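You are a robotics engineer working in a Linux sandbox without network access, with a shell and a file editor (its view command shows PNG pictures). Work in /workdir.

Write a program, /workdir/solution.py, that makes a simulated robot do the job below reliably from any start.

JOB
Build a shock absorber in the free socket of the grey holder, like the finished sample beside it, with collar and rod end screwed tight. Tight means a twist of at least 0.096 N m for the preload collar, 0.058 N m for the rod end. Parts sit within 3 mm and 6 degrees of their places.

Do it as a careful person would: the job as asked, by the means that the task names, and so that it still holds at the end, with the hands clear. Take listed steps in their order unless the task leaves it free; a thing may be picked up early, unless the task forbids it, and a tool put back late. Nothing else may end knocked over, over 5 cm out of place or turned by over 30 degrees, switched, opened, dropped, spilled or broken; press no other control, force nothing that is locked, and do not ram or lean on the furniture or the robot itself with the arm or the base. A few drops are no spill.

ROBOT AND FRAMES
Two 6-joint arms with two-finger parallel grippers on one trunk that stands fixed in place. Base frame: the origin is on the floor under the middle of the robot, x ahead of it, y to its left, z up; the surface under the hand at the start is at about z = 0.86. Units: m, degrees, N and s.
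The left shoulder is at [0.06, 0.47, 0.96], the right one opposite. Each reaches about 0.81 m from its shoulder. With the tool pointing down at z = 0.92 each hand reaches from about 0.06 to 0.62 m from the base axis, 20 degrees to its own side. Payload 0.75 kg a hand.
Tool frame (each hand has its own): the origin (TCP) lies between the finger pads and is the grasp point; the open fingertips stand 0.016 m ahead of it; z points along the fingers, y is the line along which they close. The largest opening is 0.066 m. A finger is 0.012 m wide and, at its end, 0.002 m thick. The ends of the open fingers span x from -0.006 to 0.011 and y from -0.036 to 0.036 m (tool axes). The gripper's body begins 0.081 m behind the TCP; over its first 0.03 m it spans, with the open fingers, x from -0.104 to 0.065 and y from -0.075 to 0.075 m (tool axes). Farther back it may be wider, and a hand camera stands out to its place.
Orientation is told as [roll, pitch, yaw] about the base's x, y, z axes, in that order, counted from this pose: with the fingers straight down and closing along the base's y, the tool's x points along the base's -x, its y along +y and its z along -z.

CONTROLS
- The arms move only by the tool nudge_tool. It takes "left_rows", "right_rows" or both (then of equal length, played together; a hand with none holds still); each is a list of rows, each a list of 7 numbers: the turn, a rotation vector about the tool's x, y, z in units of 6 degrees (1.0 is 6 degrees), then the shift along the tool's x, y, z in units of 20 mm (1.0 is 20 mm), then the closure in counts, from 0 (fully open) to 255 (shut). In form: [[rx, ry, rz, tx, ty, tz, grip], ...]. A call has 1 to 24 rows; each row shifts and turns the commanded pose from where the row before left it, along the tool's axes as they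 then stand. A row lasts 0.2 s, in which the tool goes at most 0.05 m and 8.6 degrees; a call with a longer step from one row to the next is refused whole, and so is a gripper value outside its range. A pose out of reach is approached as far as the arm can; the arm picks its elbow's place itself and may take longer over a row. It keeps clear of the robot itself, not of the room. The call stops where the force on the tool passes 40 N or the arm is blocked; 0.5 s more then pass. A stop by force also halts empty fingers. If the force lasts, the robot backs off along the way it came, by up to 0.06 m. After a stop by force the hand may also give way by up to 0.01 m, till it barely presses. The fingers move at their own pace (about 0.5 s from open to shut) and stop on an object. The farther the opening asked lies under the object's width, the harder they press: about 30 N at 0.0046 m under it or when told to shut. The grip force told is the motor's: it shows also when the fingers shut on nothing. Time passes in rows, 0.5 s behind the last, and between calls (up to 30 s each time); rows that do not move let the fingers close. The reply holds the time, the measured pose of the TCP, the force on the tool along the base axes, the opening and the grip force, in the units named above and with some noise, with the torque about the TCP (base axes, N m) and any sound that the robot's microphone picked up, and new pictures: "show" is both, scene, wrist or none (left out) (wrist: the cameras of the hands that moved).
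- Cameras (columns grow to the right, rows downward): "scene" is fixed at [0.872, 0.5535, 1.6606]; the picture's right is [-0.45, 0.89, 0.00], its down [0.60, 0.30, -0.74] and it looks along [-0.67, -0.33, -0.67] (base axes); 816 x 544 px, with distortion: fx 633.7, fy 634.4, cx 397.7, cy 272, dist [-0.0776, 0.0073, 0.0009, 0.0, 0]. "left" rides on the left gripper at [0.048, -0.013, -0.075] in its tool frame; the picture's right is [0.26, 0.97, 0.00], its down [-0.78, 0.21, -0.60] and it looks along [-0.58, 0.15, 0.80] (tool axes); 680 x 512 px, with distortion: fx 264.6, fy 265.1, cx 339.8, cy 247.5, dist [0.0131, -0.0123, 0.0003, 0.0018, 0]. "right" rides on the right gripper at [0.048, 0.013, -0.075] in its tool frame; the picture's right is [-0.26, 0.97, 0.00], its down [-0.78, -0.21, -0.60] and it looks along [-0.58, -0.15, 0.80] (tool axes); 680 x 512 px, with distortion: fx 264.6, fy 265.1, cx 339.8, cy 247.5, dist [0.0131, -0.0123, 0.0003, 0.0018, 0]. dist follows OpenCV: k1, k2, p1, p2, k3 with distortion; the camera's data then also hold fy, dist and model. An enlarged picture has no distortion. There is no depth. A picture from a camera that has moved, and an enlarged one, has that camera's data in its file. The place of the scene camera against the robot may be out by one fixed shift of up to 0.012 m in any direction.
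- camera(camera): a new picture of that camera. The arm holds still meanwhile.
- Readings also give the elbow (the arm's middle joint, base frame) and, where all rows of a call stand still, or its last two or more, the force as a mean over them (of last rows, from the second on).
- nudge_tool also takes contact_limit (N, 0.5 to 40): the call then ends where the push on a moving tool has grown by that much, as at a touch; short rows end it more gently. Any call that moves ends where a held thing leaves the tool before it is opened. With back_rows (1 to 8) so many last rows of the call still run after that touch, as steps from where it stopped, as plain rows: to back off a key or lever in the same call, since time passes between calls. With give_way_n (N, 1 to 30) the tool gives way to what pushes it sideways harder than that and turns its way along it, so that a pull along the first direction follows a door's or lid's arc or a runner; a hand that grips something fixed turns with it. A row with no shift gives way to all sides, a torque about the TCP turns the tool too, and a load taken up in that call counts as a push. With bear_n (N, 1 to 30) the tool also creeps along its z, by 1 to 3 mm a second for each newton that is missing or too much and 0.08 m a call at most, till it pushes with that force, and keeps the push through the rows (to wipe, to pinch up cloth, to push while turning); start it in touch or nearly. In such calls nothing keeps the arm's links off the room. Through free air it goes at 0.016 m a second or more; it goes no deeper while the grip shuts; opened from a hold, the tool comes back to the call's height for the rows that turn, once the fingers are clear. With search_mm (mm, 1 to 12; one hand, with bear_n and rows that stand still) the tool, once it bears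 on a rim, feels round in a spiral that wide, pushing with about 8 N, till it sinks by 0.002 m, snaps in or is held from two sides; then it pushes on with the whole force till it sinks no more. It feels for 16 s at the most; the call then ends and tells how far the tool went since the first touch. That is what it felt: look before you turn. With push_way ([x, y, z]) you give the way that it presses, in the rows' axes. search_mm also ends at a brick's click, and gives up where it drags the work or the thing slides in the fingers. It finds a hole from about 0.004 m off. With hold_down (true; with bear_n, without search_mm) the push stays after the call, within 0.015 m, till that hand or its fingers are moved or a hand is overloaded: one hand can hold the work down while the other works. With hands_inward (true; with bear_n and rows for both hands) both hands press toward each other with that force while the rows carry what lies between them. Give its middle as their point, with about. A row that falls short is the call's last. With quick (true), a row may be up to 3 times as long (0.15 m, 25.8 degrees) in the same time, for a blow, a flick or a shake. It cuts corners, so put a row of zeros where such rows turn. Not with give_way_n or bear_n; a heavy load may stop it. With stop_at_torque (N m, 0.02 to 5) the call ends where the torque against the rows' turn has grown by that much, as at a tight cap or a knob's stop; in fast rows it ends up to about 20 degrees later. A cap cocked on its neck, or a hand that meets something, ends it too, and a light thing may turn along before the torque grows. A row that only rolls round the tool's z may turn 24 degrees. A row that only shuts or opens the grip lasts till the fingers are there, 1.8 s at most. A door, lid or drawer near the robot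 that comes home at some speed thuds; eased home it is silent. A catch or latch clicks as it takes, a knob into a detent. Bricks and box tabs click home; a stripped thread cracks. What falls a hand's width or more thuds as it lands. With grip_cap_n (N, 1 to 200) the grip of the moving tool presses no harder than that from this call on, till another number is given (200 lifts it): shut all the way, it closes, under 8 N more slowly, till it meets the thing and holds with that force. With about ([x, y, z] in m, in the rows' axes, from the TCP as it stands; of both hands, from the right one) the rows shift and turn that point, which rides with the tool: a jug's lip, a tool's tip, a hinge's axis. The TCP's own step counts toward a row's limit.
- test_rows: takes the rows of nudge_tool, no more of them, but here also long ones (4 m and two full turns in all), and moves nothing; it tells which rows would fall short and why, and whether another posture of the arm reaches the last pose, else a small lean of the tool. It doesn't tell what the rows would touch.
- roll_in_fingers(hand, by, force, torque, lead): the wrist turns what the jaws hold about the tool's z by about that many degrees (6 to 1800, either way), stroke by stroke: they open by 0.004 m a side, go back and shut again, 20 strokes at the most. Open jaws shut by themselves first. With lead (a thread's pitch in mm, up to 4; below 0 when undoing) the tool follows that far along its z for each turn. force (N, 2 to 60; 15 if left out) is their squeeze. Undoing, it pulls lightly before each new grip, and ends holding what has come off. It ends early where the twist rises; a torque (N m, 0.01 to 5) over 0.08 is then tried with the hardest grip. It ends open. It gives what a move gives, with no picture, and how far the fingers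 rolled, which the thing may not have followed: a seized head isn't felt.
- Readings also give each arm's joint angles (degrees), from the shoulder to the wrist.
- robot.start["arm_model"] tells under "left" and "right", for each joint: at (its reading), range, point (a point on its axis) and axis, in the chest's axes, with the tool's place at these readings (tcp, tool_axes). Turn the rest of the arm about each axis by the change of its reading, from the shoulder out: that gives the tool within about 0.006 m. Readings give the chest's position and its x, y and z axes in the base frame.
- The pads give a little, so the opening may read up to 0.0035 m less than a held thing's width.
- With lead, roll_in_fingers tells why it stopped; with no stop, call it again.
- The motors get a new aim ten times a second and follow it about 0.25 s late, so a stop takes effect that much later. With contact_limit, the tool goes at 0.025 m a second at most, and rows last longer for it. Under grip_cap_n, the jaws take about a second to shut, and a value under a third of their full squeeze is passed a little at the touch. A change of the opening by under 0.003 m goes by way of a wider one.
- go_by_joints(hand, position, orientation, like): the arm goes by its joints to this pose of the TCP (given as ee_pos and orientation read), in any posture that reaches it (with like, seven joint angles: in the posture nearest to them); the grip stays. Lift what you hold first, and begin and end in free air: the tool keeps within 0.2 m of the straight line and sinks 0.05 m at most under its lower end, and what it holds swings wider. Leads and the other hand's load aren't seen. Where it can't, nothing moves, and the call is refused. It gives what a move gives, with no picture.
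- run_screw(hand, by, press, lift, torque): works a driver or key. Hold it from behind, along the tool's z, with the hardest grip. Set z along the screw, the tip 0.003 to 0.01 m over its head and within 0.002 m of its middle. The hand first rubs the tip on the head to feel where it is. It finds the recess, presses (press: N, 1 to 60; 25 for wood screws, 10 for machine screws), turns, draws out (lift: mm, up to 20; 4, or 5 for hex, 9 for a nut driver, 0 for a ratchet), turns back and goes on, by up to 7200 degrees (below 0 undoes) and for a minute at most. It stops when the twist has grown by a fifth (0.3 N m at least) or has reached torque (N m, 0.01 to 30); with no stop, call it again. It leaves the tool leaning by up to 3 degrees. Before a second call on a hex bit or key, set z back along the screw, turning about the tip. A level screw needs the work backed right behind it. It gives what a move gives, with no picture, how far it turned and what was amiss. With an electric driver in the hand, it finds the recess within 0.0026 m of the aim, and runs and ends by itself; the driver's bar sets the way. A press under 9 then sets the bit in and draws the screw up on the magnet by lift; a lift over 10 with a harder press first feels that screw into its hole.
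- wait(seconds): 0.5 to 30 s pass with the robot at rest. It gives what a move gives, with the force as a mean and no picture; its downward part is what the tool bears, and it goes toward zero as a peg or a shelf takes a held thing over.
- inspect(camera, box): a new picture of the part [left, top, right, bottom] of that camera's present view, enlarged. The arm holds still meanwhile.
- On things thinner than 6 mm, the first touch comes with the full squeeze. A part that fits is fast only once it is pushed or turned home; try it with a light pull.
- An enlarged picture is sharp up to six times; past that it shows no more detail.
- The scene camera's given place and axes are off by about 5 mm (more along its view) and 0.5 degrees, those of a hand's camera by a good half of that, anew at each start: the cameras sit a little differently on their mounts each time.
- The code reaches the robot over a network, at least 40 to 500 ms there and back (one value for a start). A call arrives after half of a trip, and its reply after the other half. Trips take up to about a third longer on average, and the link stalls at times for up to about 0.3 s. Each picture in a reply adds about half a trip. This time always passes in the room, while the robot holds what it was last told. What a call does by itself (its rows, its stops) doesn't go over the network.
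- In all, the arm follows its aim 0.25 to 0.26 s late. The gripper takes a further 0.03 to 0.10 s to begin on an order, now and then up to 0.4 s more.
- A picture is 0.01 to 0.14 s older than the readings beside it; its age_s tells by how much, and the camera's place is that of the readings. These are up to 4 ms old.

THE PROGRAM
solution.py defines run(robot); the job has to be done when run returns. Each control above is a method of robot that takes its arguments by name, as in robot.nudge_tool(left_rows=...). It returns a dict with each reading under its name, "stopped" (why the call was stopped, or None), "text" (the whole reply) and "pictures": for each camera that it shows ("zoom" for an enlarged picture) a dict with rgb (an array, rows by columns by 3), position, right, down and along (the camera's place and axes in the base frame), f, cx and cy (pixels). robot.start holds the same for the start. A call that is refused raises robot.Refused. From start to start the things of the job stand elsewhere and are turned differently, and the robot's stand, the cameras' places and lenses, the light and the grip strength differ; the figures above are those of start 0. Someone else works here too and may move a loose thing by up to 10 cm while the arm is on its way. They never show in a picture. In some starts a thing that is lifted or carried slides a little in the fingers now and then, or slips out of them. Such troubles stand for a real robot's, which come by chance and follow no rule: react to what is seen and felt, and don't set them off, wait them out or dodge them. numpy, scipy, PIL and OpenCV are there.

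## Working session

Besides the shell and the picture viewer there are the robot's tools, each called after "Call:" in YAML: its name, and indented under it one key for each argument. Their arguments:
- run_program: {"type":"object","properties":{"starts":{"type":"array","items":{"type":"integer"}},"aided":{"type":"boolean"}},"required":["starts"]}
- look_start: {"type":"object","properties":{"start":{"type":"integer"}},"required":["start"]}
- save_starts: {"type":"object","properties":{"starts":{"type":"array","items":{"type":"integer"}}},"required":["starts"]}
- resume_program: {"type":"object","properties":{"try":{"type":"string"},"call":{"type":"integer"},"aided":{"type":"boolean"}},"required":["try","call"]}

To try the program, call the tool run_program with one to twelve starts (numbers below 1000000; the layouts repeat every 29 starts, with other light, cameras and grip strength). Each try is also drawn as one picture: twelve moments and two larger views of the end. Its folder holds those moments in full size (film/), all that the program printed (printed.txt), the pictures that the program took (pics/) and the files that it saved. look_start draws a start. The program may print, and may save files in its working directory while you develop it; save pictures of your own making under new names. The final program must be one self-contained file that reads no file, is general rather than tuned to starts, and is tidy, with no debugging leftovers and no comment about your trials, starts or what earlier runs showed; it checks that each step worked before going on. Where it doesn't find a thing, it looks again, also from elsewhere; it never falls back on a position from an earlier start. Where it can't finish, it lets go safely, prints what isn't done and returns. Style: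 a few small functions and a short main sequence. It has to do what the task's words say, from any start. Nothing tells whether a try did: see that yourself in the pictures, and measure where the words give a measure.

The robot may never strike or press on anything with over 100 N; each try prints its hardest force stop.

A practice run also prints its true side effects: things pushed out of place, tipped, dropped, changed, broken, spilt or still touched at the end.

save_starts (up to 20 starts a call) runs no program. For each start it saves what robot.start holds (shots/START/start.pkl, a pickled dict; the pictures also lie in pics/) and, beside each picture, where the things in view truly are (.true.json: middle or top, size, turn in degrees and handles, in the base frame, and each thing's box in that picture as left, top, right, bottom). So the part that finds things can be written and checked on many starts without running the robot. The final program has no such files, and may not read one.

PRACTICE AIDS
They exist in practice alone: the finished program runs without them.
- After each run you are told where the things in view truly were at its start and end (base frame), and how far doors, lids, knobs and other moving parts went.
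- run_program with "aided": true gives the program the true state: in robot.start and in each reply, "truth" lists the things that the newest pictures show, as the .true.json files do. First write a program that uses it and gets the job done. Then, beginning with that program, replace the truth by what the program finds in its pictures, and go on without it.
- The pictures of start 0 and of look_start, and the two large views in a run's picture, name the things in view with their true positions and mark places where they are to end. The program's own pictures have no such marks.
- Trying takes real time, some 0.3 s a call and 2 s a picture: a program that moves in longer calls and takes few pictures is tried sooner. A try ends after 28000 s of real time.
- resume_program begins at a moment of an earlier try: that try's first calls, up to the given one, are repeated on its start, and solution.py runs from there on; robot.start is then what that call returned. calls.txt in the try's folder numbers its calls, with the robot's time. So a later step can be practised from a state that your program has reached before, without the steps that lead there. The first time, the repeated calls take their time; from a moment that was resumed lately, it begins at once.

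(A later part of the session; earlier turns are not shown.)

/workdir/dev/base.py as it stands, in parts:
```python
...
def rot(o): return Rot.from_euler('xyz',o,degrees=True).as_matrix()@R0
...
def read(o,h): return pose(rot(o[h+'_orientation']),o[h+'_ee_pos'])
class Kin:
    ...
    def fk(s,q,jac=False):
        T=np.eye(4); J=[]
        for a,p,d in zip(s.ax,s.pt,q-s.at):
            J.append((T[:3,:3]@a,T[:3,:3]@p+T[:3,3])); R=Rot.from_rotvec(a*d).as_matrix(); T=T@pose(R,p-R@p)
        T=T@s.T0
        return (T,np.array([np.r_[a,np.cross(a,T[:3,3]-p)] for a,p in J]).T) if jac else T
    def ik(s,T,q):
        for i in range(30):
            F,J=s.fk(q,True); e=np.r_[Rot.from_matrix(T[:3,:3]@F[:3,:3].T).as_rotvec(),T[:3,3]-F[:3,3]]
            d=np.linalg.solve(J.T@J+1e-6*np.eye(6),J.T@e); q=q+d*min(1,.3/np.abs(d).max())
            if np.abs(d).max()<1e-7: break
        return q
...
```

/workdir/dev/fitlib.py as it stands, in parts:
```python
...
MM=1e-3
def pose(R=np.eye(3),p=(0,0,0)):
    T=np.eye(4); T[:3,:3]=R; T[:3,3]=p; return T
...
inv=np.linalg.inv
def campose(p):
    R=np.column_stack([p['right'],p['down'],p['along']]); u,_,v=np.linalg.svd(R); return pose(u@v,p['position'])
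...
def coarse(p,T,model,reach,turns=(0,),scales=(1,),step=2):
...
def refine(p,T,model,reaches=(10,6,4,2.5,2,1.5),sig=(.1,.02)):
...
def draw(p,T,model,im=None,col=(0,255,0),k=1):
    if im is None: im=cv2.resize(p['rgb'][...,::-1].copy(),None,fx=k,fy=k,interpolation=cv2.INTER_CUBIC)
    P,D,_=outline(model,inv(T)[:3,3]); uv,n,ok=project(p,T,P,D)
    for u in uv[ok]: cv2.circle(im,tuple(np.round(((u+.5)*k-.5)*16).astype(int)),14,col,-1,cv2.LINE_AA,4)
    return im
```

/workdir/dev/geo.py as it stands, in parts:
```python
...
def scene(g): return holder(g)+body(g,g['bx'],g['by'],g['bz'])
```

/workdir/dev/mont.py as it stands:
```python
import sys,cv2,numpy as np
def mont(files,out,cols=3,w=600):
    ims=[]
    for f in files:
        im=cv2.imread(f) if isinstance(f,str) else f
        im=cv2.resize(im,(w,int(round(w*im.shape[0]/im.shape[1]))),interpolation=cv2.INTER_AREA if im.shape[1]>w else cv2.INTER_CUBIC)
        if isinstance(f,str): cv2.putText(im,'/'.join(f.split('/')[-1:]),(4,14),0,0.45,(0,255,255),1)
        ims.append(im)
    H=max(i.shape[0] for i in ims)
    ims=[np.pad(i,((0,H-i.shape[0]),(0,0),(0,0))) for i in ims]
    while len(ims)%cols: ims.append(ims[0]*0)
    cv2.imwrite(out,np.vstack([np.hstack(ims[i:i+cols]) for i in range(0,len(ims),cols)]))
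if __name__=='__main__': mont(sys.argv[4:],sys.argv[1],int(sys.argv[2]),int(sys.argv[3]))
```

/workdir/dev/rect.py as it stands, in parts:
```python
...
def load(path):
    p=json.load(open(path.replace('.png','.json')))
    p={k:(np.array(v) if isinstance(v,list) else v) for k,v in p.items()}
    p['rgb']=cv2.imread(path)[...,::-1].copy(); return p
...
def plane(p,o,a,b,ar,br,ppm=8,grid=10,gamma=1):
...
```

Call:
run_program:
  starts: [1]
  aided: true

```text
start 1: the program ran to its end; ended at 130 s after 75 calls; force stops 0; side effects: none; picture: runs/007_start1/film.png
truly, at the start (base frame, m): shock body middle [0.425, -0.042, 0.925], turned -90.0 degrees; bump stop middle [0.408, -0.225, 0.866], turned -14.0 degrees; shock spring middle [0.342, -0.009, 0.892], turned -70.0 degrees; spring cup middle [0.392, -0.342, 0.867], turned 141.0 degrees; preload collar middle [0.35, -0.177, 0.865], turned -94.0 degrees; rod end middle [0.373, -0.121, 0.873], turned -15.0 degrees; finished shock absorber middle [0.475, -0.202, 0.936], turned -90.0 degrees; oil bottle cap middle [0.568, -0.218, 0.954], turned -65.0 degrees; shock oil bottle middle [0.568, -0.218, 0.909], turned -65.0 degrees; oil bottle cap middle [0.585, -0.282, 0.954], turned -112.0 degrees; pinion gear middle [0.547, -0.161, 0.865], turned -40.0 degrees; pinion gear middle [0.563, -0.122, 0.865], turned -90.0 degrees; shock oil bottle middle [0.585, -0.282, 0.909], turned -112.0 degrees; pinion gear middle [0.586, -0.172, 0.865], turned 10.0 degrees; shock stand middle [0.58, 0.01, 0.877], turned -90.0 degrees; shock absorber middle [0.568, 0.113, 0.867], turned 0.0 degrees
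truly, at the end (base frame, m): shock body middle [0.425, -0.042, 0.925], turned -90.0 degrees; bump stop middle [0.408, -0.225, 0.866], turned -14.0 degrees; shock spring middle [0.342, -0.009, 0.892], turned -70.0 degrees; spring cup middle [0.392, -0.342, 0.867], turned 141.0 degrees; preload collar middle [0.35, -0.177, 0.865], turned -94.0 degrees; rod end middle [0.373, -0.121, 0.873], turned -15.0 degrees; finished shock absorber middle [0.475, -0.202, 0.936], turned -90.0 degrees; oil bottle cap middle [0.568, -0.218, 0.954], turned -65.0 degrees; pinion gear middle [0.547, -0.161, 0.865], turned -40.0 degrees; pinion gear middle [0.563, -0.122, 0.865], turned -90.0 degrees; shock oil bottle middle [0.568, -0.218, 0.909], turned -65.0 degrees; pinion gear middle [0.586, -0.172, 0.865], turned 10.0 degrees; oil bottle cap middle [0.585, -0.282, 0.954], turned -112.0 degrees; shock oil bottle middle [0.585, -0.282, 0.909], turned -112.0 degrees; shock stand middle [0.58, 0.01, 0.877], turned -90.0 degrees; spare battery middle [0.645, -0.05, 0.872], turned -97.0 degrees
4.5 [0.2994, -0.0229, 1.0526] [-0.8, -52.0, -79.8] F [5.0, -6.7, 0.6] M [0.11, 0.06, -0.07] [57.6, 9.5, 0.0, 94.1, 36.0, 32.0, -45.8] 0.0659 0.1 None
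12.0 [0.3001, -0.2997, 0.9733] [-0.9, 10.9, -0.2] F [5.4, 4.4, 1.0] M [-0.07, -0.02, 0.0] [32.0, -3.3, 0.0, 111.4, 5.0, 81.6, 30.9] 0.0659 0.0 None
13.9 [0.2991, -0.3001, 0.9735] [-0.8, 11.1, -0.2] F [3.2, 2.7, -1.3] M [0.02, -0.13, 0.04] [31.9, -3.3, 0.0, 111.5, 5.2, 81.8, 30.7] 0.04 0.0 None
15.9 [0.2992, -0.3, 0.9734] [-0.8, 11.0, -0.2] F [5.5, 3.0, 0.2] M [0.04, 0.14, -0.01] [31.9, -3.4, 0.0, 111.6, 5.2, 81.7, 30.7] 0.0189 0.1 None
17.8 [0.2991, -0.3001, 0.9734] [-0.8, 11.0, -0.2] F [4.2, 3.3, 0.5] M [0.04, 0.1, 0.02] [31.9, -3.4, 0.0, 111.6, 5.2, 81.7, 30.7] 0.0 22.0 None
24.0 [0.4471, -0.1368, 0.9916] [-1.2, -43.9, 0.4] F [-3.3, -4.8, 0.1] M [-0.07, 0.11, -0.11] [53.5, 15.0, 0.0, 94.2, -45.9, 52.2, 76.7] 0.0659 0.0 None
real 93.22107315063477
```

```bash
cd /workdir; ls runs/007_start1 runs/007_start1/pics | grep -v json | tr '\n' ' '; python3 dev/mont.py view/m.png 3 660 $(ls runs/007_start1/pics/*zoom.png | head -7) $(ls runs/007_start1/pics/*right.png | tail -1)
cat > dev/t5.py <<'E'
from base import *
import fitlib as F, geo
np.set_printoptions(suppress=True,linewidth=200)
s=pickle.load(open('shots/1/start.pkl','rb')); K=Kin(s,'right')
q0,log=pickle.load(open('runs/007_start1/log.pkl','rb')); T0=K.fk(q0)
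print(np.degrees(q0)); print(np.round(K.fk(q0,True)[1][3:]*np.pi/180*1e3,1))
for tag,qs,o,z in log:
    if tag=='rand': continue
    T=read(o,'right'); q=K.ik(T,q0)
    print(f'{tag:7}',np.round(np.degrees(q-q0),2),np.round((T[:3,3]-T0[:3,3])*1e3,1),o['right_ft_force'])
E
python3 dev/t5.py
```

```text
runs/007_start1: calls.txt film film.png log.pkl pics printed.txt solution.py  runs/007_start1/pics: 000_left.png 000_right.png 000_scene.png 003_left.png 004_zoom.png 006_zoom.png 011_zoom.png 013_zoom.png 016_zoom.png 018_zoom.png 019_right.png 025_zoom.png 028_zoom.png 030_zoom.png 033_zoom.png 037_zoom.png 041_zoom.png 045_zoom.png 049_zoom.png [ 53.65170704  14.90800195  93.23367654 -46.3939182   51.80578883  76.81446941]
[[-5.9  0.4 -2.4 -1.9 -0.6 -0. ]
 [ 6.8  0.6 -3.3  0.6 -3.4 -0. ]
 [ 0.  -8.8 -6.4 -1.9 -0.6 -0. ]]
dir1    [ 0.17  1.32  0.83  0.47  0.23 -0.05] [ -3.7  -1.6 -17.8] [-0.1, 0.2, -2.7]
dir-1   [-0.07  0.92  0.47 -0.38 -0.22  0.26] [  0.4  -1.1 -10.3] [1.8, 1.4, -0.6]
dir1    [0.27 1.15 0.71 0.29 0.28 0.12] [ -3.7  -0.8 -15.3] [1.4, 1.6, -0.2]
dir-1   [-0.1   0.93  0.31 -0.09 -0.33  0.04] [ 0.5 -0.2 -9.8] [2.5, 3.6, 0.4]
dither  [ 0.09  0.92  0.58  0.15 -0.04  0.03] [ -1.9  -0.7 -12. ] [-1.7, -2.4, -1.5]
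dither  [ 0.05  0.9   0.41  0.39  0.1  -0.04] [ -1.8  -0.7 -11.3] [0.5, 1.5, 0.4]
dither  [0.08 0.89 0.58 0.13 0.11 0.16] [ -1.9  -1.3 -11.8] [-1.7, -3.2, -1.7]
dither  [ 0.11  0.87  0.25  0.2   0.31 -0.2 ] [-1.5 -0.6 -9.8] [-2.3, -3.4, -0.7]
dither  [ 0.02  0.89  0.31  0.63 -0.02 -0.28] [ -1.8   0.  -11. ] [-0.9, -1.3, -1.3]
dither  [0.06 0.9  0.21 0.38 0.23 0.08] [ -1.4  -0.4 -10.1] [-0.3, -1.0, 0.8]
dir1    [ 0.14  1.34  0.74  0.69  0.12 -0.11] [ -3.6  -1.  -17.8] [-1.0, 0.1, -1.6]
dir1    [0.24 1.38 0.43 0.33 0.29 0.04] [ -2.8   0.  -15.6] [-1.0, -0.6, -1.4]
dir1    [0.26 1.48 0.46 0.6  0.39 0.17] [ -3.6  -0.1 -17.2] [-0.3, -0.2, -2.9]
dir1    [0.26 1.29 0.53 0.43 0.4  0.29] [ -3.5  -0.5 -15.7] [-1.2, -0.7, -1.5]
dir1    [ 0.31  1.3   0.21  0.67  0.82 -0.14] [ -3.7  -0.4 -14.4] [-1.0, -1.6, -1.2]
dir1    [ 0.06  1.37  0.44  0.57  0.34 -0.09] [ -2.3  -1.3 -16.1] [0.8, 0.8, -0.8]
step    [ 0.05  1.45  0.39  0.92  0.42 -0.38] [ -2.8  -1.2 -17.1] [-1.3, -0.4, -1.6]
step    [0.02 1.39 0.79 0.65 0.01 0.03] [ -2.9  -1.6 -18.4] [-0.7, -1.6, -1.9]
step    [ 0.05  1.41  0.48  0.78  0.3  -0.34] [ -2.7  -1.2 -17. ] [-1.2, 0.4, -2.9]
step    [ 0.12  1.42  0.38  0.85  0.35 -0.24] [ -3.   -0.5 -16.6] [0.1, 0.2, -1.9]
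step    [0.16 1.45 0.46 0.72 0.53 0.08] [ -3.3  -1.2 -17.2] [-0.1, -0.1, -3.0]
step    [0.2  1.38 0.53 0.62 0.4  0.03] [ -3.5  -0.8 -16.8] [0.0, 0.8, -2.1]
slow    [0.2  1.4  0.52 0.7  0.06 0.06] [ -3.4   0.4 -17. ] [1.5, 3.3, -2.0]
slow    [0.33 1.35 0.63 0.28 0.49 0.38] [ -3.9  -0.8 -16.6] [-1.4, 1.1, -1.8]
slow    [0.33 1.26 0.77 0.62 0.07 0.04] [ -4.7   0.3 -17.1] [1.6, 2.0, -0.6]
slow    [0.43 1.09 0.87 0.4  0.11 0.29] [ -5.2   0.3 -15.9] [0.3, -1.9, -3.4]
```

View /workdir/view/m.png

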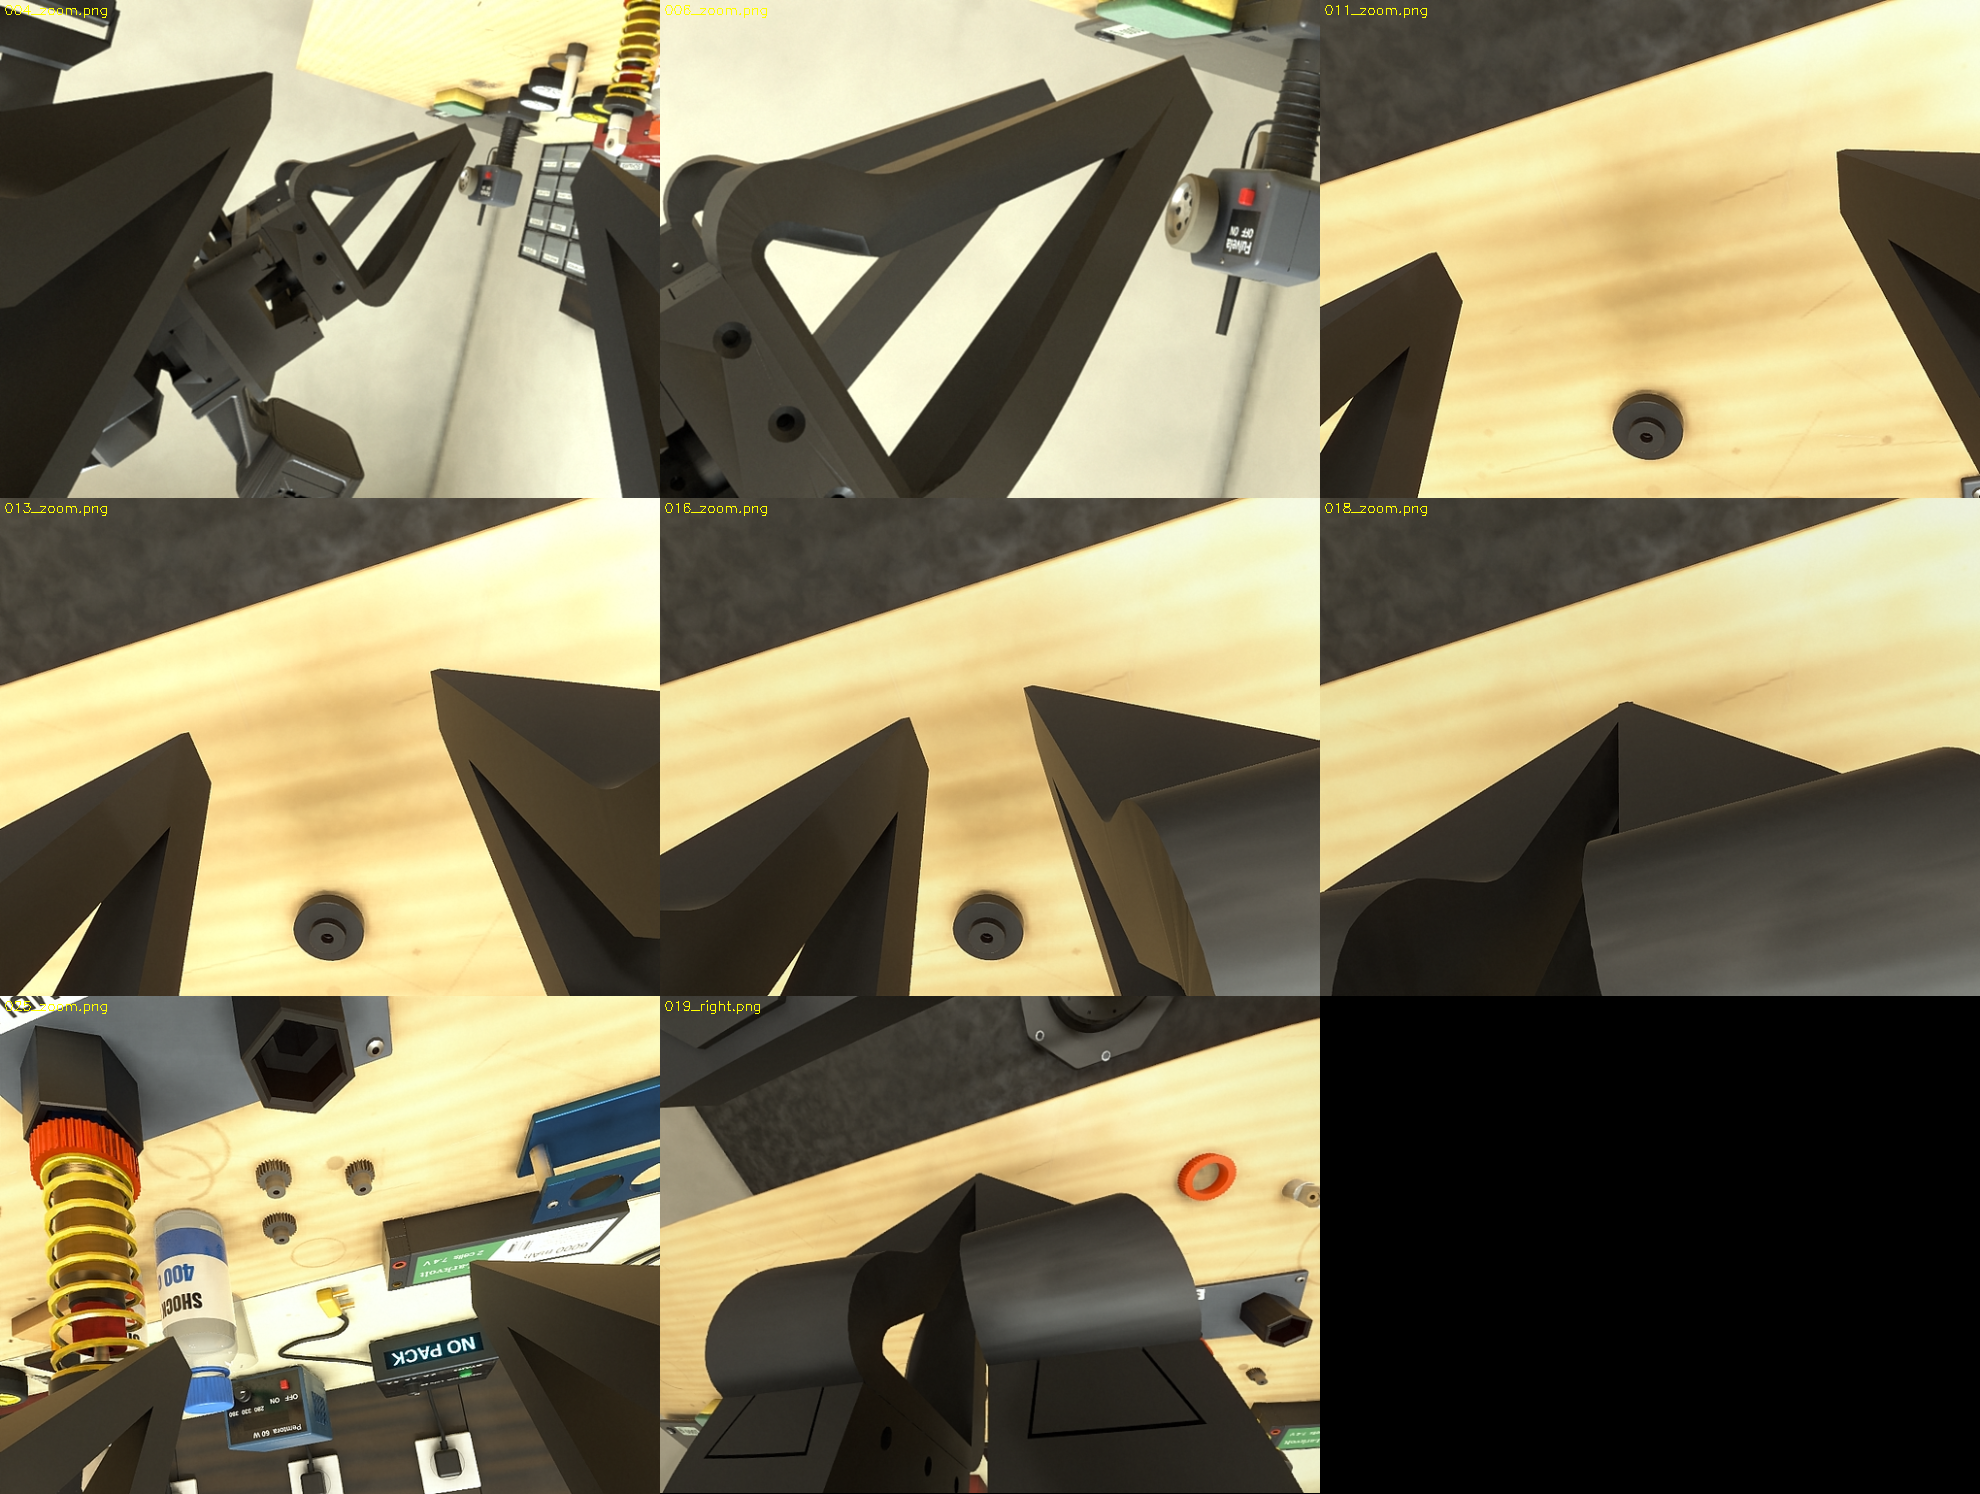

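```bash
cd /workdir; cat > dev/t6.py <<'E'
from fitlib import *; from geo import *; from mont import mont; from ba import ba
import pickle,rect,base
np.set_printoptions(suppress=True,linewidth=200)
W=pose(p=[0.475,-0.132,0.86]); G,out=pickle.load(open('dev/T2.pkl','rb'))
for k in G:
    if k.endswith(('_z','_z0','_z1')): G[k]=126-(126-G[k])/1.026
    elif k!='bz': G[k]/=1.026
G.update(gap=72,by=88,bx=-50,s_r=2.9)
views=[]
for f,T in out.items():
    C=inv(T); C[:3,3]=np.array([0,0,.126])+(C[:3,3]-[0,0,.126])/1.026; views.append([load('runs/'+f+'_zoom.png'),inv(C),scene])
q0,log=pickle.load(open('runs/007_start1/log.pkl','rb')); L=[l for l in log if l[3] is not None]
for tag,qs,o,p in L:
    T=inv(campose(p))@W; m=scene(G)
    T,s=coarse(p,T,m,70,turns=(-4,-2,0,2,4),scales=(.91,.94,.97,1,1.03,1.06,1.09)); T,q=refine(p,T,m); views.append([p,T,scene])
free=[k for k in G if k not in('bz','sh_z','st_r','st_z','by','bx','col_r')]
G=ba(views,G,free,[6,4,4,3,3,2,2,1.5,1.5,1.5],prior=.5)
pickle.dump(G,open('dev/G.pkl','wb'))
for (tag,qs,o,p),(_,T,_) in zip(L,views[-8:]):
    C=W@inv(T); E=C@inv(campose(p)); R=base.read(o,'right')
    print(tag,np.round(((E@R)[:3,3]-R[:3,3])*1e3,2),np.round(Rot.from_matrix(E[:3,:3]).as_rotvec(degrees=True),2), np.round((inv(R)@campose(p))[:3,3]*1e3,2))
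print(inv(R)@campose(p))
from glob import glob
ims=[]
for n,op in (('011',65.9),('013',40),('016',18.9)):
    p=load(f'runs/007_start1/pics/{n}_zoom.png'); Tc=inv(R)@campose(L[-1][3]); p['position']=Tc[:3,3]; p['right'],p['down'],p['along']=Tc[:3,:3].T
    ims.append(rect.plane(p,[0,-op/2*MM,0],[1,0,0],[0,0,1],(-25,25),(-40,25),ppm=9,grid=5,gamma=.6))
    if op>50: ims.append(rect.plane(p,[0,op/2*MM,0],[1,0,0],[0,0,1],(-25,25),(-40,25),ppm=9,grid=5,gamma=.6))
cv2.imwrite('view/m2.png',np.hstack(ims))
E
time python3 dev/t6.py
```

```text
inl 0.822866703848299 pl_x=30.36(0.03) pl_y=64.73(0.05) pl_z=5.67(0.12) gap=72.04(0.05) so_r=14.73(0.01) so_z=31.13(0.11) so_in=12.48(0.01) sx=25.26(0.03) sy=59.25(0.04) s_r=2.23(0.02) hex_r=10.61(0.03) hex_z=35.28(0.11) th_r=9.91(0.02) th_z=49.81(0.10) tu_r=9.57(0.01) tu_z=79.12(0.08) co_r=7.43(0.06) co_z=81.56(0.09) ca_r=7.48(0.02) ca_z=86.11(0.07) ch_r=7.48(0.03) ch_z=86.11(0.07) sh_r=2.01(0.02) col_z0=35.92(0.11) col_z1=44.98(0.12) cup_r=13.46(0.02) cup_z0=109.89(0.12) cup_z1=115.58(0.12) hub_r=6.81(0.03) hub_z=120.33(0.13) end_r=6.53(0.03) end_z=129.11(0.13)
dir1 [ 8.91 -1.18  6.01] [ 0.12 -1.43 -2.11] [ 48.18  13.67 -74.73]
dir-1 [ 8.84 -1.16  5.94] [ 0.18 -1.35 -2.14] [ 48.2   13.58 -75.2 ]
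dir1 [ 8.99 -1.03  5.99] [ 0.16 -1.39 -2.1 ] [ 48.68  13.46 -74.77]
dir-1 [ 8.82 -1.09  6.03] [ 0.18 -1.34 -2.13] [ 48.57  13.53 -74.85]
dither [ 8.88 -1.2   6.13] [ 0.16 -1.36 -2.11] [ 48.34  13.71 -75.01]
dither [ 8.96 -1.07  5.94] [ 0.18 -1.37 -2.12] [ 48.32  13.61 -75.  ]
dither [ 8.8  -1.17  6.11] [ 0.16 -1.37 -2.11] [ 48.59  13.61 -74.83]
dither [ 9.09 -0.97  6.05] [ 0.16 -1.37 -2.13] [ 48.35  13.58 -74.98]
[[-0.25684419 -0.77555666 -0.57666535  0.048352  ]
 [ 0.96645238 -0.2066847  -0.15248356  0.01357753]
 [-0.00092827 -0.59648411  0.80262435 -0.07497569]
 [ 0.          0.          0.          1.        ]]
real	0m14.609s
user	0m16.051s
sys	0m0.228s
```

View /workdir/view/m2.png

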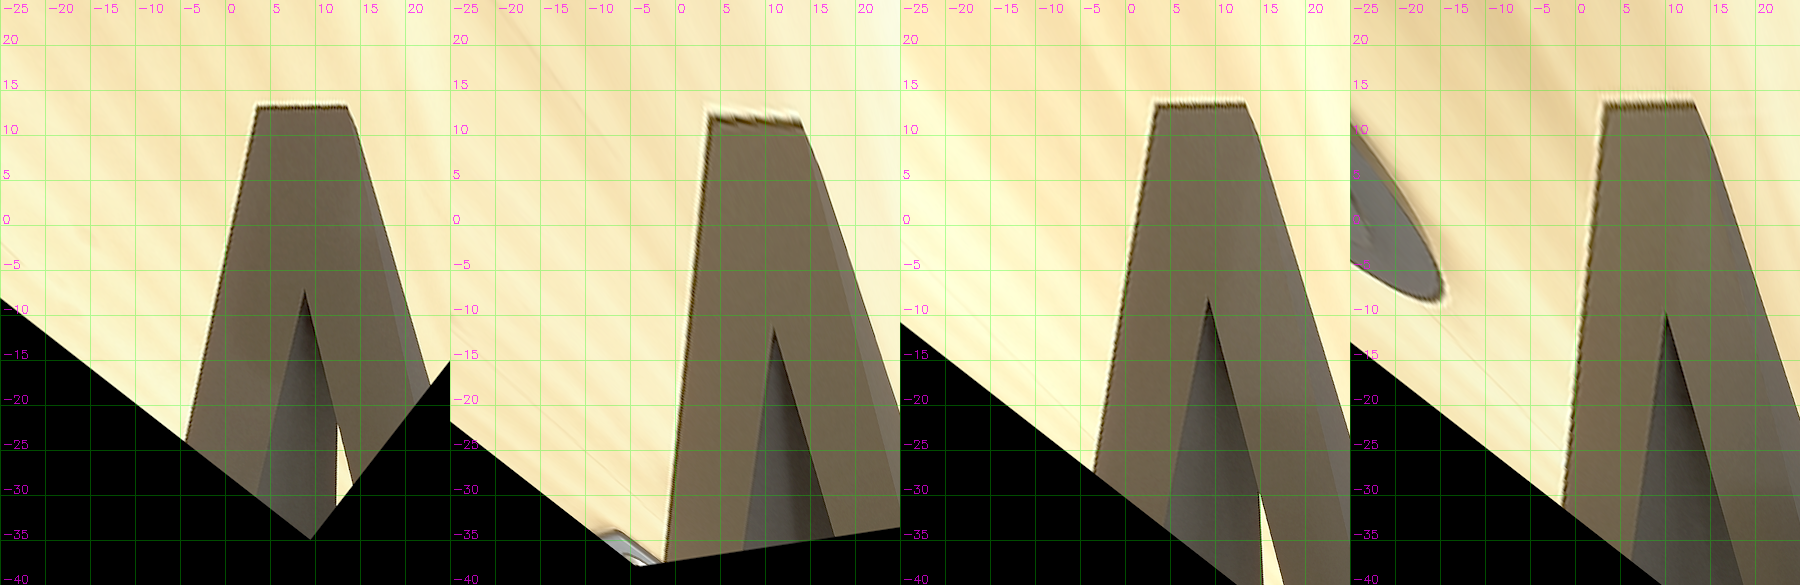

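```bash
cd /workdir; cat dev/base.py > solution.py; cat >> solution.py <<'E'
def run(robot):
    s=robot.start; log=[]; rng=np.random.default_rng(1); t0=time.time()
    T={t['name']:t for t in s['truth']}; S=np.array(T['finished shock absorber']['centre'])+[0,.072,0]; S[2]=.86
    for h,sg in (('left',1),('right',-1)): robot.go_by_joints(hand=h,position=[0.25,sg*.42,1.15],orientation=[0,0,0])
    for h,sg in (('right',-1),('left',1)):
        K=Kin(s,h); n=0; sh=np.array([.06,sg*.47,.96])
        while n<16:
            pos=S+[rng.uniform(-.2,0),rng.uniform(-.16,.16)+sg*.05,rng.uniform(.1,.22)]
            if pos[2]<1.05 and pos[0]>S[0]-.12: continue
            yaw=np.degrees(np.arctan2(*(S-pos)[1::-1]))+rng.uniform(-30,30); ori=[rng.uniform(-8,8),rng.uniform(-50,-5),yaw]
            if abs(yaw+sg*30)>65: continue
            C=pose(rot(ori),pos); w=pos-.2*C[:3,2]
            if np.linalg.norm(w-sh)>.585: continue
            cam=pos+C[:3,:3]@[.048,-sg*.013,-.075]; d=C[:3,:3].T@(S+[0,-.02,.04]-cam); d/=np.linalg.norm(d)
            if d@np.array([-.35,0,.93])<.9 or d[0]<-.5: continue
            robot.go_by_joints(hand=h,position=[pos[0],pos[1],max(pos[2],1.08)],orientation=ori) if pos[2]<1.06 else None
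            o=robot.go_by_joints(hand=h,position=list(pos),orientation=ori); n+=1
            p=o if False else robot.inspect(camera=h,box=[130,0,550,316])['pictures']['zoom']
            log.append((h,C,{k:v for k,v in o.items() if k!='pictures'},p))
            if pos[2]<1.06: robot.go_by_joints(hand=h,position=[pos[0],pos[1],1.08],orientation=ori)
        robot.go_by_joints(hand=h,position=[0.25,sg*.42,1.15],orientation=[0,0,0])
    pickle.dump((S,{k:v for k,v in s.items() if k!='pictures'},log),open('log.pkl','wb'))
    print('real',time.time()-t0)
E
```

```text
(no output)
```

Call:
run_program:
  starts: [3,9,23]
  aided: true

```text
start 3: the program ran to its end; ended at 123 s after 118 calls; force stops 0; side effects: none; picture: runs/008_start3/film.png
truly, at the start (base frame, m): shock body middle [0.375, 0.058, 0.925], turned -90.0 degrees; bump stop middle [0.282, 0.091, 0.866], turned 32.0 degrees; shock spring middle [0.341, -0.283, 0.892], turned 33.0 degrees; spring cup middle [0.313, -0.042, 0.867], turned -136.0 degrees; preload collar middle [0.334, -0.148, 0.865], turned 13.0 degrees; rod end middle [0.343, -0.199, 0.873], turned -94.0 degrees; finished shock absorber middle [0.425, -0.102, 0.936], turned -90.0 degrees; oil bottle cap middle [0.535, -0.182, 0.954], turned -112.0 degrees; oil bottle cap middle [0.518, -0.118, 0.954], turned -65.0 degrees; felt dauber middle [0.502, -0.303, 0.895], turned -90.0 degrees; shock oil bottle middle [0.535, -0.182, 0.909], turned -112.0 degrees; shock oil bottle middle [0.518, -0.118, 0.909], turned -65.0 degrees; tin of tyre dressing middle [0.52, -0.35, 0.864], turned -90.0 degrees; block of solder cups middle [0.568, -0.242, 0.872], turned -76.0 degrees; pinion gear middle [0.497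, -0.061, 0.865], turned -40.0 degrees; pinion gear middle [0.513, -0.022, 0.865], turned -90.0 degrees
truly, at the end (base frame, m): shock body middle [0.375, 0.058, 0.925], turned -90.0 degrees; bump stop middle [0.282, 0.091, 0.866], turned 32.0 degrees; shock spring middle [0.341, -0.283, 0.892], turned 33.0 degrees; spring cup middle [0.313, -0.042, 0.867], turned -136.0 degrees; preload collar middle [0.334, -0.148, 0.865], turned 13.0 degrees; rod end middle [0.343, -0.199, 0.873], turned -94.0 degrees; body clip middle [0.308, 0.504, 0.964], turned -43.0 degrees; body clip middle [0.305, 0.5, 0.947], turned -43.0 degrees; body clip middle [0.362, 0.457, 0.958], turned -43.0 degrees; body clip middle [0.358, 0.455, 0.946], turned -43.0 degrees; left rear wheel middle [0.295, 0.551, 0.91], turned to -0.0 degrees (shut 0.0, open 360.0); right rear wheel middle [0.405, 0.45, 0.91], turned to -0.0 degrees (shut 0.0, open 360.0); spur gear middle [0.411, 0.512, 0.925], turned to -0.0 degrees (shut 0.0, open 360.0); motor spindle middle [0.42, 0.436, 0.91], turned to 0.1 degrees (shut 0.0, open 360.0); run-in motor switch middle [0.49, 0.368, 0.935], slid to 0.0 (shut 0.0, open 0.008); speed dial middle [0.51, 0.349, 0.938], turned to 0.0 degrees (shut 0.0, open 180.0)
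truly, parts that move: left rear wheel turns from 0 (shut) to 360 (open) degrees: -0 at the start, -0 to -0 on the way, -0 at the end; right rear wheel turns from 0 (shut) to 360 (open) degrees: -0 at the start, -0 to -0 on the way, -0 at the end; spur gear turns from 0 (shut) to 360 (open) degrees: -0 at the start, -0 to -0 on the way, -0 at the end; motor spindle turns from 0 (shut) to 360 (open) degrees: 0.1 at the start, 0.1 to 0.1 on the way, 0.1 at the end; run-in motor switch slides from 0 (shut) to 8 (open) mm: 0 at the start, 0 to 0 on the way, 0 at the end; speed dial turns from 0 (shut) to 180 (open) degrees: 0 at the start, 0 to 0 on the way, 0 at the end
real 121.31935238838196

start 9: the program ran to its end; ended at 128 s after 118 calls; force stops 0; side effects: none; picture: runs/008_start9/film.png
truly, at the start (base frame, m): shock body middle [0.375, 0.058, 0.925], turned -90.0 degrees; bump stop middle [0.349, -0.055, 0.866], turned -53.0 degrees; shock spring middle [0.453, 0.073, 0.892], turned 53.0 degrees; spring cup middle [0.404, 0.146, 0.867], turned 174.0 degrees; preload collar middle [0.308, -0.008, 0.865], turned -47.0 degrees; rod end middle [0.399, -0.165, 0.873], turned 160.0 degrees; finished shock absorber middle [0.425, -0.102, 0.936], turned -90.0 degrees; oil bottle cap middle [0.518, -0.118, 0.954], turned -65.0 degrees; oil bottle cap middle [0.535, -0.182, 0.954], turned -112.0 degrees; shock oil bottle middle [0.518, -0.118, 0.909], turned -65.0 degrees; pinion gear middle [0.497, -0.061, 0.865], turned -40.0 degrees; shock oil bottle middle [0.535, -0.182, 0.909], turned -112.0 degrees; pinion gear middle [0.513, -0.022, 0.865], turned -90.0 degrees; pinion gear middle [0.536, -0.072, 0.865], turned 10.0 degrees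; shock stand middle [0.53, 0.11, 0.877], turned -90.0 degrees; shock absorber middle [0.518, 0.213, 0.867], turned 0.0 degrees
truly, at the end (base frame, m): shock body middle [0.375, 0.058, 0.925], turned -90.0 degrees; bump stop middle [0.349, -0.055, 0.866], turned -53.0 degrees; shock spring middle [0.453, 0.073, 0.892], turned 53.0 degrees; spring cup middle [0.404, 0.146, 0.867], turned 174.0 degrees; preload collar middle [0.308, -0.008, 0.865], turned -47.0 degrees; rod end middle [0.399, -0.165, 0.873], turned 160.0 degrees; body clip middle [0.308, 0.504, 0.964], turned -43.0 degrees; body clip middle [0.305, 0.5, 0.947], turned -43.0 degrees; body clip middle [0.363, 0.457, 0.958], turned -43.0 degrees; body clip middle [0.358, 0.455, 0.946], turned -43.0 degrees; left rear wheel middle [0.295, 0.551, 0.91], turned to -0.0 degrees (shut 0.0, open 360.0); right rear wheel middle [0.405, 0.449, 0.91], turned to -0.0 degrees (shut 0.0, open 360.0); spur gear middle [0.411, 0.512, 0.925], turned to -0.0 degrees (shut 0.0, open 360.0); run-in motor middle [0.477, 0.386, 0.897], turned -43.0 degrees; car battery middle [0.433, 0.572, 0.902], turned -43.0 degrees; car lead middle [0.45, 0.652, 0.937]
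truly, parts that move: left rear wheel turns from 0 (shut) to 360 (open) degrees: -0 at the start, -0 to -0 on the way, -0 at the end; right rear wheel turns from 0 (shut) to 360 (open) degrees: -0 at the start, -0 to -0 on the way, -0 at the end; spur gear turns from 0 (shut) to 360 (open) degrees: -0 at the start, -0 to -0 on the way, -0 at the end; motor spindle turns from 0 (shut) to 360 (open) degrees: 0.1 at the start, 0.1 to 0.1 on the way, 0.1 at the end; run-in motor switch slides from 0 (shut) to 8 (open) mm: 0 at the start, 0 to 0 on the way, 0 at the end; speed dial turns from 0 (shut) to 180 (open) degrees: 0 at the start, 0 to 0 on the way, 0 at the end
real 124.32328605651855

start 23: the program ran to its end; ended at 137 s after 118 calls; force stops 0; side effects: none; picture: runs/008_start23/film.png
truly, at the start (base frame, m): shock body middle [0.375, 0.058, 0.925], turned -90.0 degrees; bump stop middle [0.372, 0.135, 0.866], turned -36.0 degrees; shock spring middle [0.269, -0.084, 0.892], turned -139.0 degrees; spring cup middle [0.292, 0.019, 0.867], turned -146.0 degrees; preload collar middle [0.33, -0.078, 0.865], turned -112.0 degrees; rod end middle [0.464, -0.208, 0.873], turned 78.0 degrees; finished shock absorber middle [0.425, -0.102, 0.936], turned -90.0 degrees; oil bottle cap middle [0.518, -0.118, 0.954], turned -65.0 degrees; oil bottle cap middle [0.535, -0.182, 0.954], turned -112.0 degrees; shock oil bottle middle [0.518, -0.118, 0.909], turned -65.0 degrees; shock oil bottle middle [0.535, -0.182, 0.909], turned -112.0 degrees; pinion gear middle [0.497, -0.061, 0.865], turned -40.0 degrees; felt dauber middle [0.502, -0.303, 0.895], turned -90.0 degrees; pinion gear middle [0.536, -0.072, 0.865], turned 10.0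 degrees; pinion gear middle [0.513, -0.022, 0.865], turned -90.0 degrees; shock stand middle [0.53, 0.11, 0.877], turned -90.0 degrees
truly, at the end (base frame, m): shock body middle [0.375, 0.058, 0.925], turned -90.0 degrees; bump stop middle [0.372, 0.135, 0.866], turned -36.0 degrees; shock spring middle [0.269, -0.084, 0.892], turned -139.0 degrees; spring cup middle [0.292, 0.019, 0.867], turned -146.0 degrees; preload collar middle [0.33, -0.078, 0.865], turned -112.0 degrees; rod end middle [0.464, -0.208, 0.873], turned 78.0 degrees; body clip middle [0.362, 0.457, 0.958], turned -43.0 degrees; body clip middle [0.358, 0.455, 0.946], turned -43.0 degrees; left rear wheel middle [0.295, 0.551, 0.91], turned to -0.0 degrees (shut 0.0, open 360.0); right rear wheel middle [0.405, 0.45, 0.91], turned to -0.0 degrees (shut 0.0, open 360.0); run-in motor switch middle [0.49, 0.368, 0.935], slid to 0.0 (shut 0.0, open 0.008); run-in motor middle [0.477, 0.386, 0.897], turned -43.0 degrees; car battery middle [0.433, 0.572, 0.902], turned -43.0 degrees; battery lead middle [0.494, 0.504, 0.918]; battery connector middle [0.546, 0.503, 0.924], turned -74.0 degrees; felt dauber middle [0.502, -0.303, 0.895], turned -90.0 degrees
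truly, parts that move: left rear wheel turns from 0 (shut) to 360 (open) degrees: -0 at the start, -0 to -0 on the way, -0 at the end; right rear wheel turns from 0 (shut) to 360 (open) degrees: -0 at the start, -0 to -0 on the way, -0 at the end; run-in motor switch slides from 0 (shut) to 8 (open) mm: 0 at the start, 0 to 0 on the way, 0 at the end; spur gear turns from 0 (shut) to 360 (open) degrees: -0 at the start, -0 to -0 on the way, -0 at the end; motor spindle turns from 0 (shut) to 360 (open) degrees: 0.1 at the start, 0.1 to 0.1 on the way, 0.1 at the end; speed dial turns from 0 (shut) to 180 (open) degrees: 0 at the start, 0 to 0 on the way, 0 at the end
real 131.26174664497375
```

```bash
cd /workdir; cat > dev/t7.py <<'E'
from fitlib import *; from geo import *; from mont import mont
import pickle,base
np.set_printoptions(suppress=True,linewidth=200)
G=pickle.load(open('dev/G.pkl','rb')); m=scene(G); res={}
for st in (3,9,23):
    S,s,log=pickle.load(open(f'runs/008_start{st}/log.pkl','rb')); W=pose(p=S); ims=[]; out=[]
    for h,C,o,p in log:
        T=inv(campose(p))@W
        T,sc=coarse(p,T,m,90,turns=(-6,-4,-2,0,2,4,6),scales=(.91,.94,.97,1,1.03,1.06,1.09)); T,q=refine(p,T,m,reaches=(12,10,6,4,2.5,2,1.5))
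        E=W@inv(T)@inv(campose(p)); R=base.read(o,h)
        print(st,h[0],f'{sc:.2f} {q:.2f}',np.round(((E@R)[:3,3]-R[:3,3])*1e3,1),np.round(Rot.from_matrix(E[:3,:3]).as_rotvec(degrees=True),1)) if len(out)%4==0 else 0
        ims.append(draw(p,T,m)); out.append((h,C,o,campose(p),W@inv(T),q))
    res[st]=(s,out); mont(ims[::2],f'view/m{st}.png',4,450)
pickle.dump(res,open('dev/cal.pkl','wb'))
E
time python3 dev/t7.py
```

```text
3 r 0.41 0.66 [0.6 3.7 5.2] [ 0.3 -2.1  1.6]
3 r 0.35 0.51 [1.2 2.9 0.7] [-0.8 -1.7  0.9]
3 r 0.45 0.60 [2.1 6.5 2.9] [ 0.  -1.6  2. ]
3 r 0.41 0.56 [2.4 4.9 1.5] [-0.5 -2.   0.5]
3 l 0.38 0.68 [ 2.8  7.1 -0.8] [1.3 3.3 1.2]
3 l 0.26 0.41 [ 3.9  8.1 -2. ] [0.8 2.1 0.9]
3 l 0.44 0.76 [ 3.4  7.6 -0.9] [0.6 1.9 1.1]
3 l 0.46 0.78 [1.3 4.9 2.7] [ 0.   2.5 -0.3]
9 r 0.40 0.59 [-7.6  2.6  2.6] [0.6 1.6 1. ]
9 r 0.38 0.53 [-3.2  1.4  8.1] [2.4 0.2 0.8]
9 r 0.44 0.67 [-4.7 -0.   6.5] [1.6 1.1 0.8]
9 r 0.39 0.56 [-5.3  2.5  8.9] [2.1 0.6 0.5]
9 l 0.42 0.53 [-2.4  3.6 -2. ] [-0.3 -1.4 -1.3]
9 l 0.32 0.44 [ 0.7  0.8 -2.5] [ 0.1 -1.1 -0.7]
9 l 0.44 0.72 [-2.3  1.7 -1.1] [ 0.  -0.9 -0.1]
9 l 0.49 0.73 [-1.8  2.1  0. ] [ 0.5 -0.8  0.3]
23 r 0.41 0.65 [ -0.7 -10.2  -2.8] [ 3.   2.3 -5.6]
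23 r 0.34 0.59 [-0.9 -3.3  2.1] [ 3.1  2.6 -6.3]
23 r 0.41 0.49 [  1.  -15.1  -3.9] [ 3.2  3.  -4.2]
23 r 0.43 0.62 [-1.9 -4.5  1.2] [ 2.3  3.6 -6.3]
23 l 0.38 0.48 [-5.8 -6.9  8.4] [-1.2 -1.2 -3.9]
23 l 0.32 0.46 [ -7.8 -10.3   9. ] [-1.4 -1.6 -3.2]
23 l 0.45 0.70 [ -9.4 -10.5  10.9] [-1.5 -2.  -2.9]
23 l 0.47 0.66 [-1.8 -9.2  9.8] [-1.3 -2.6 -1.7]
real	0m50.052s
user	0m49.837s
sys	0m0.508s
```

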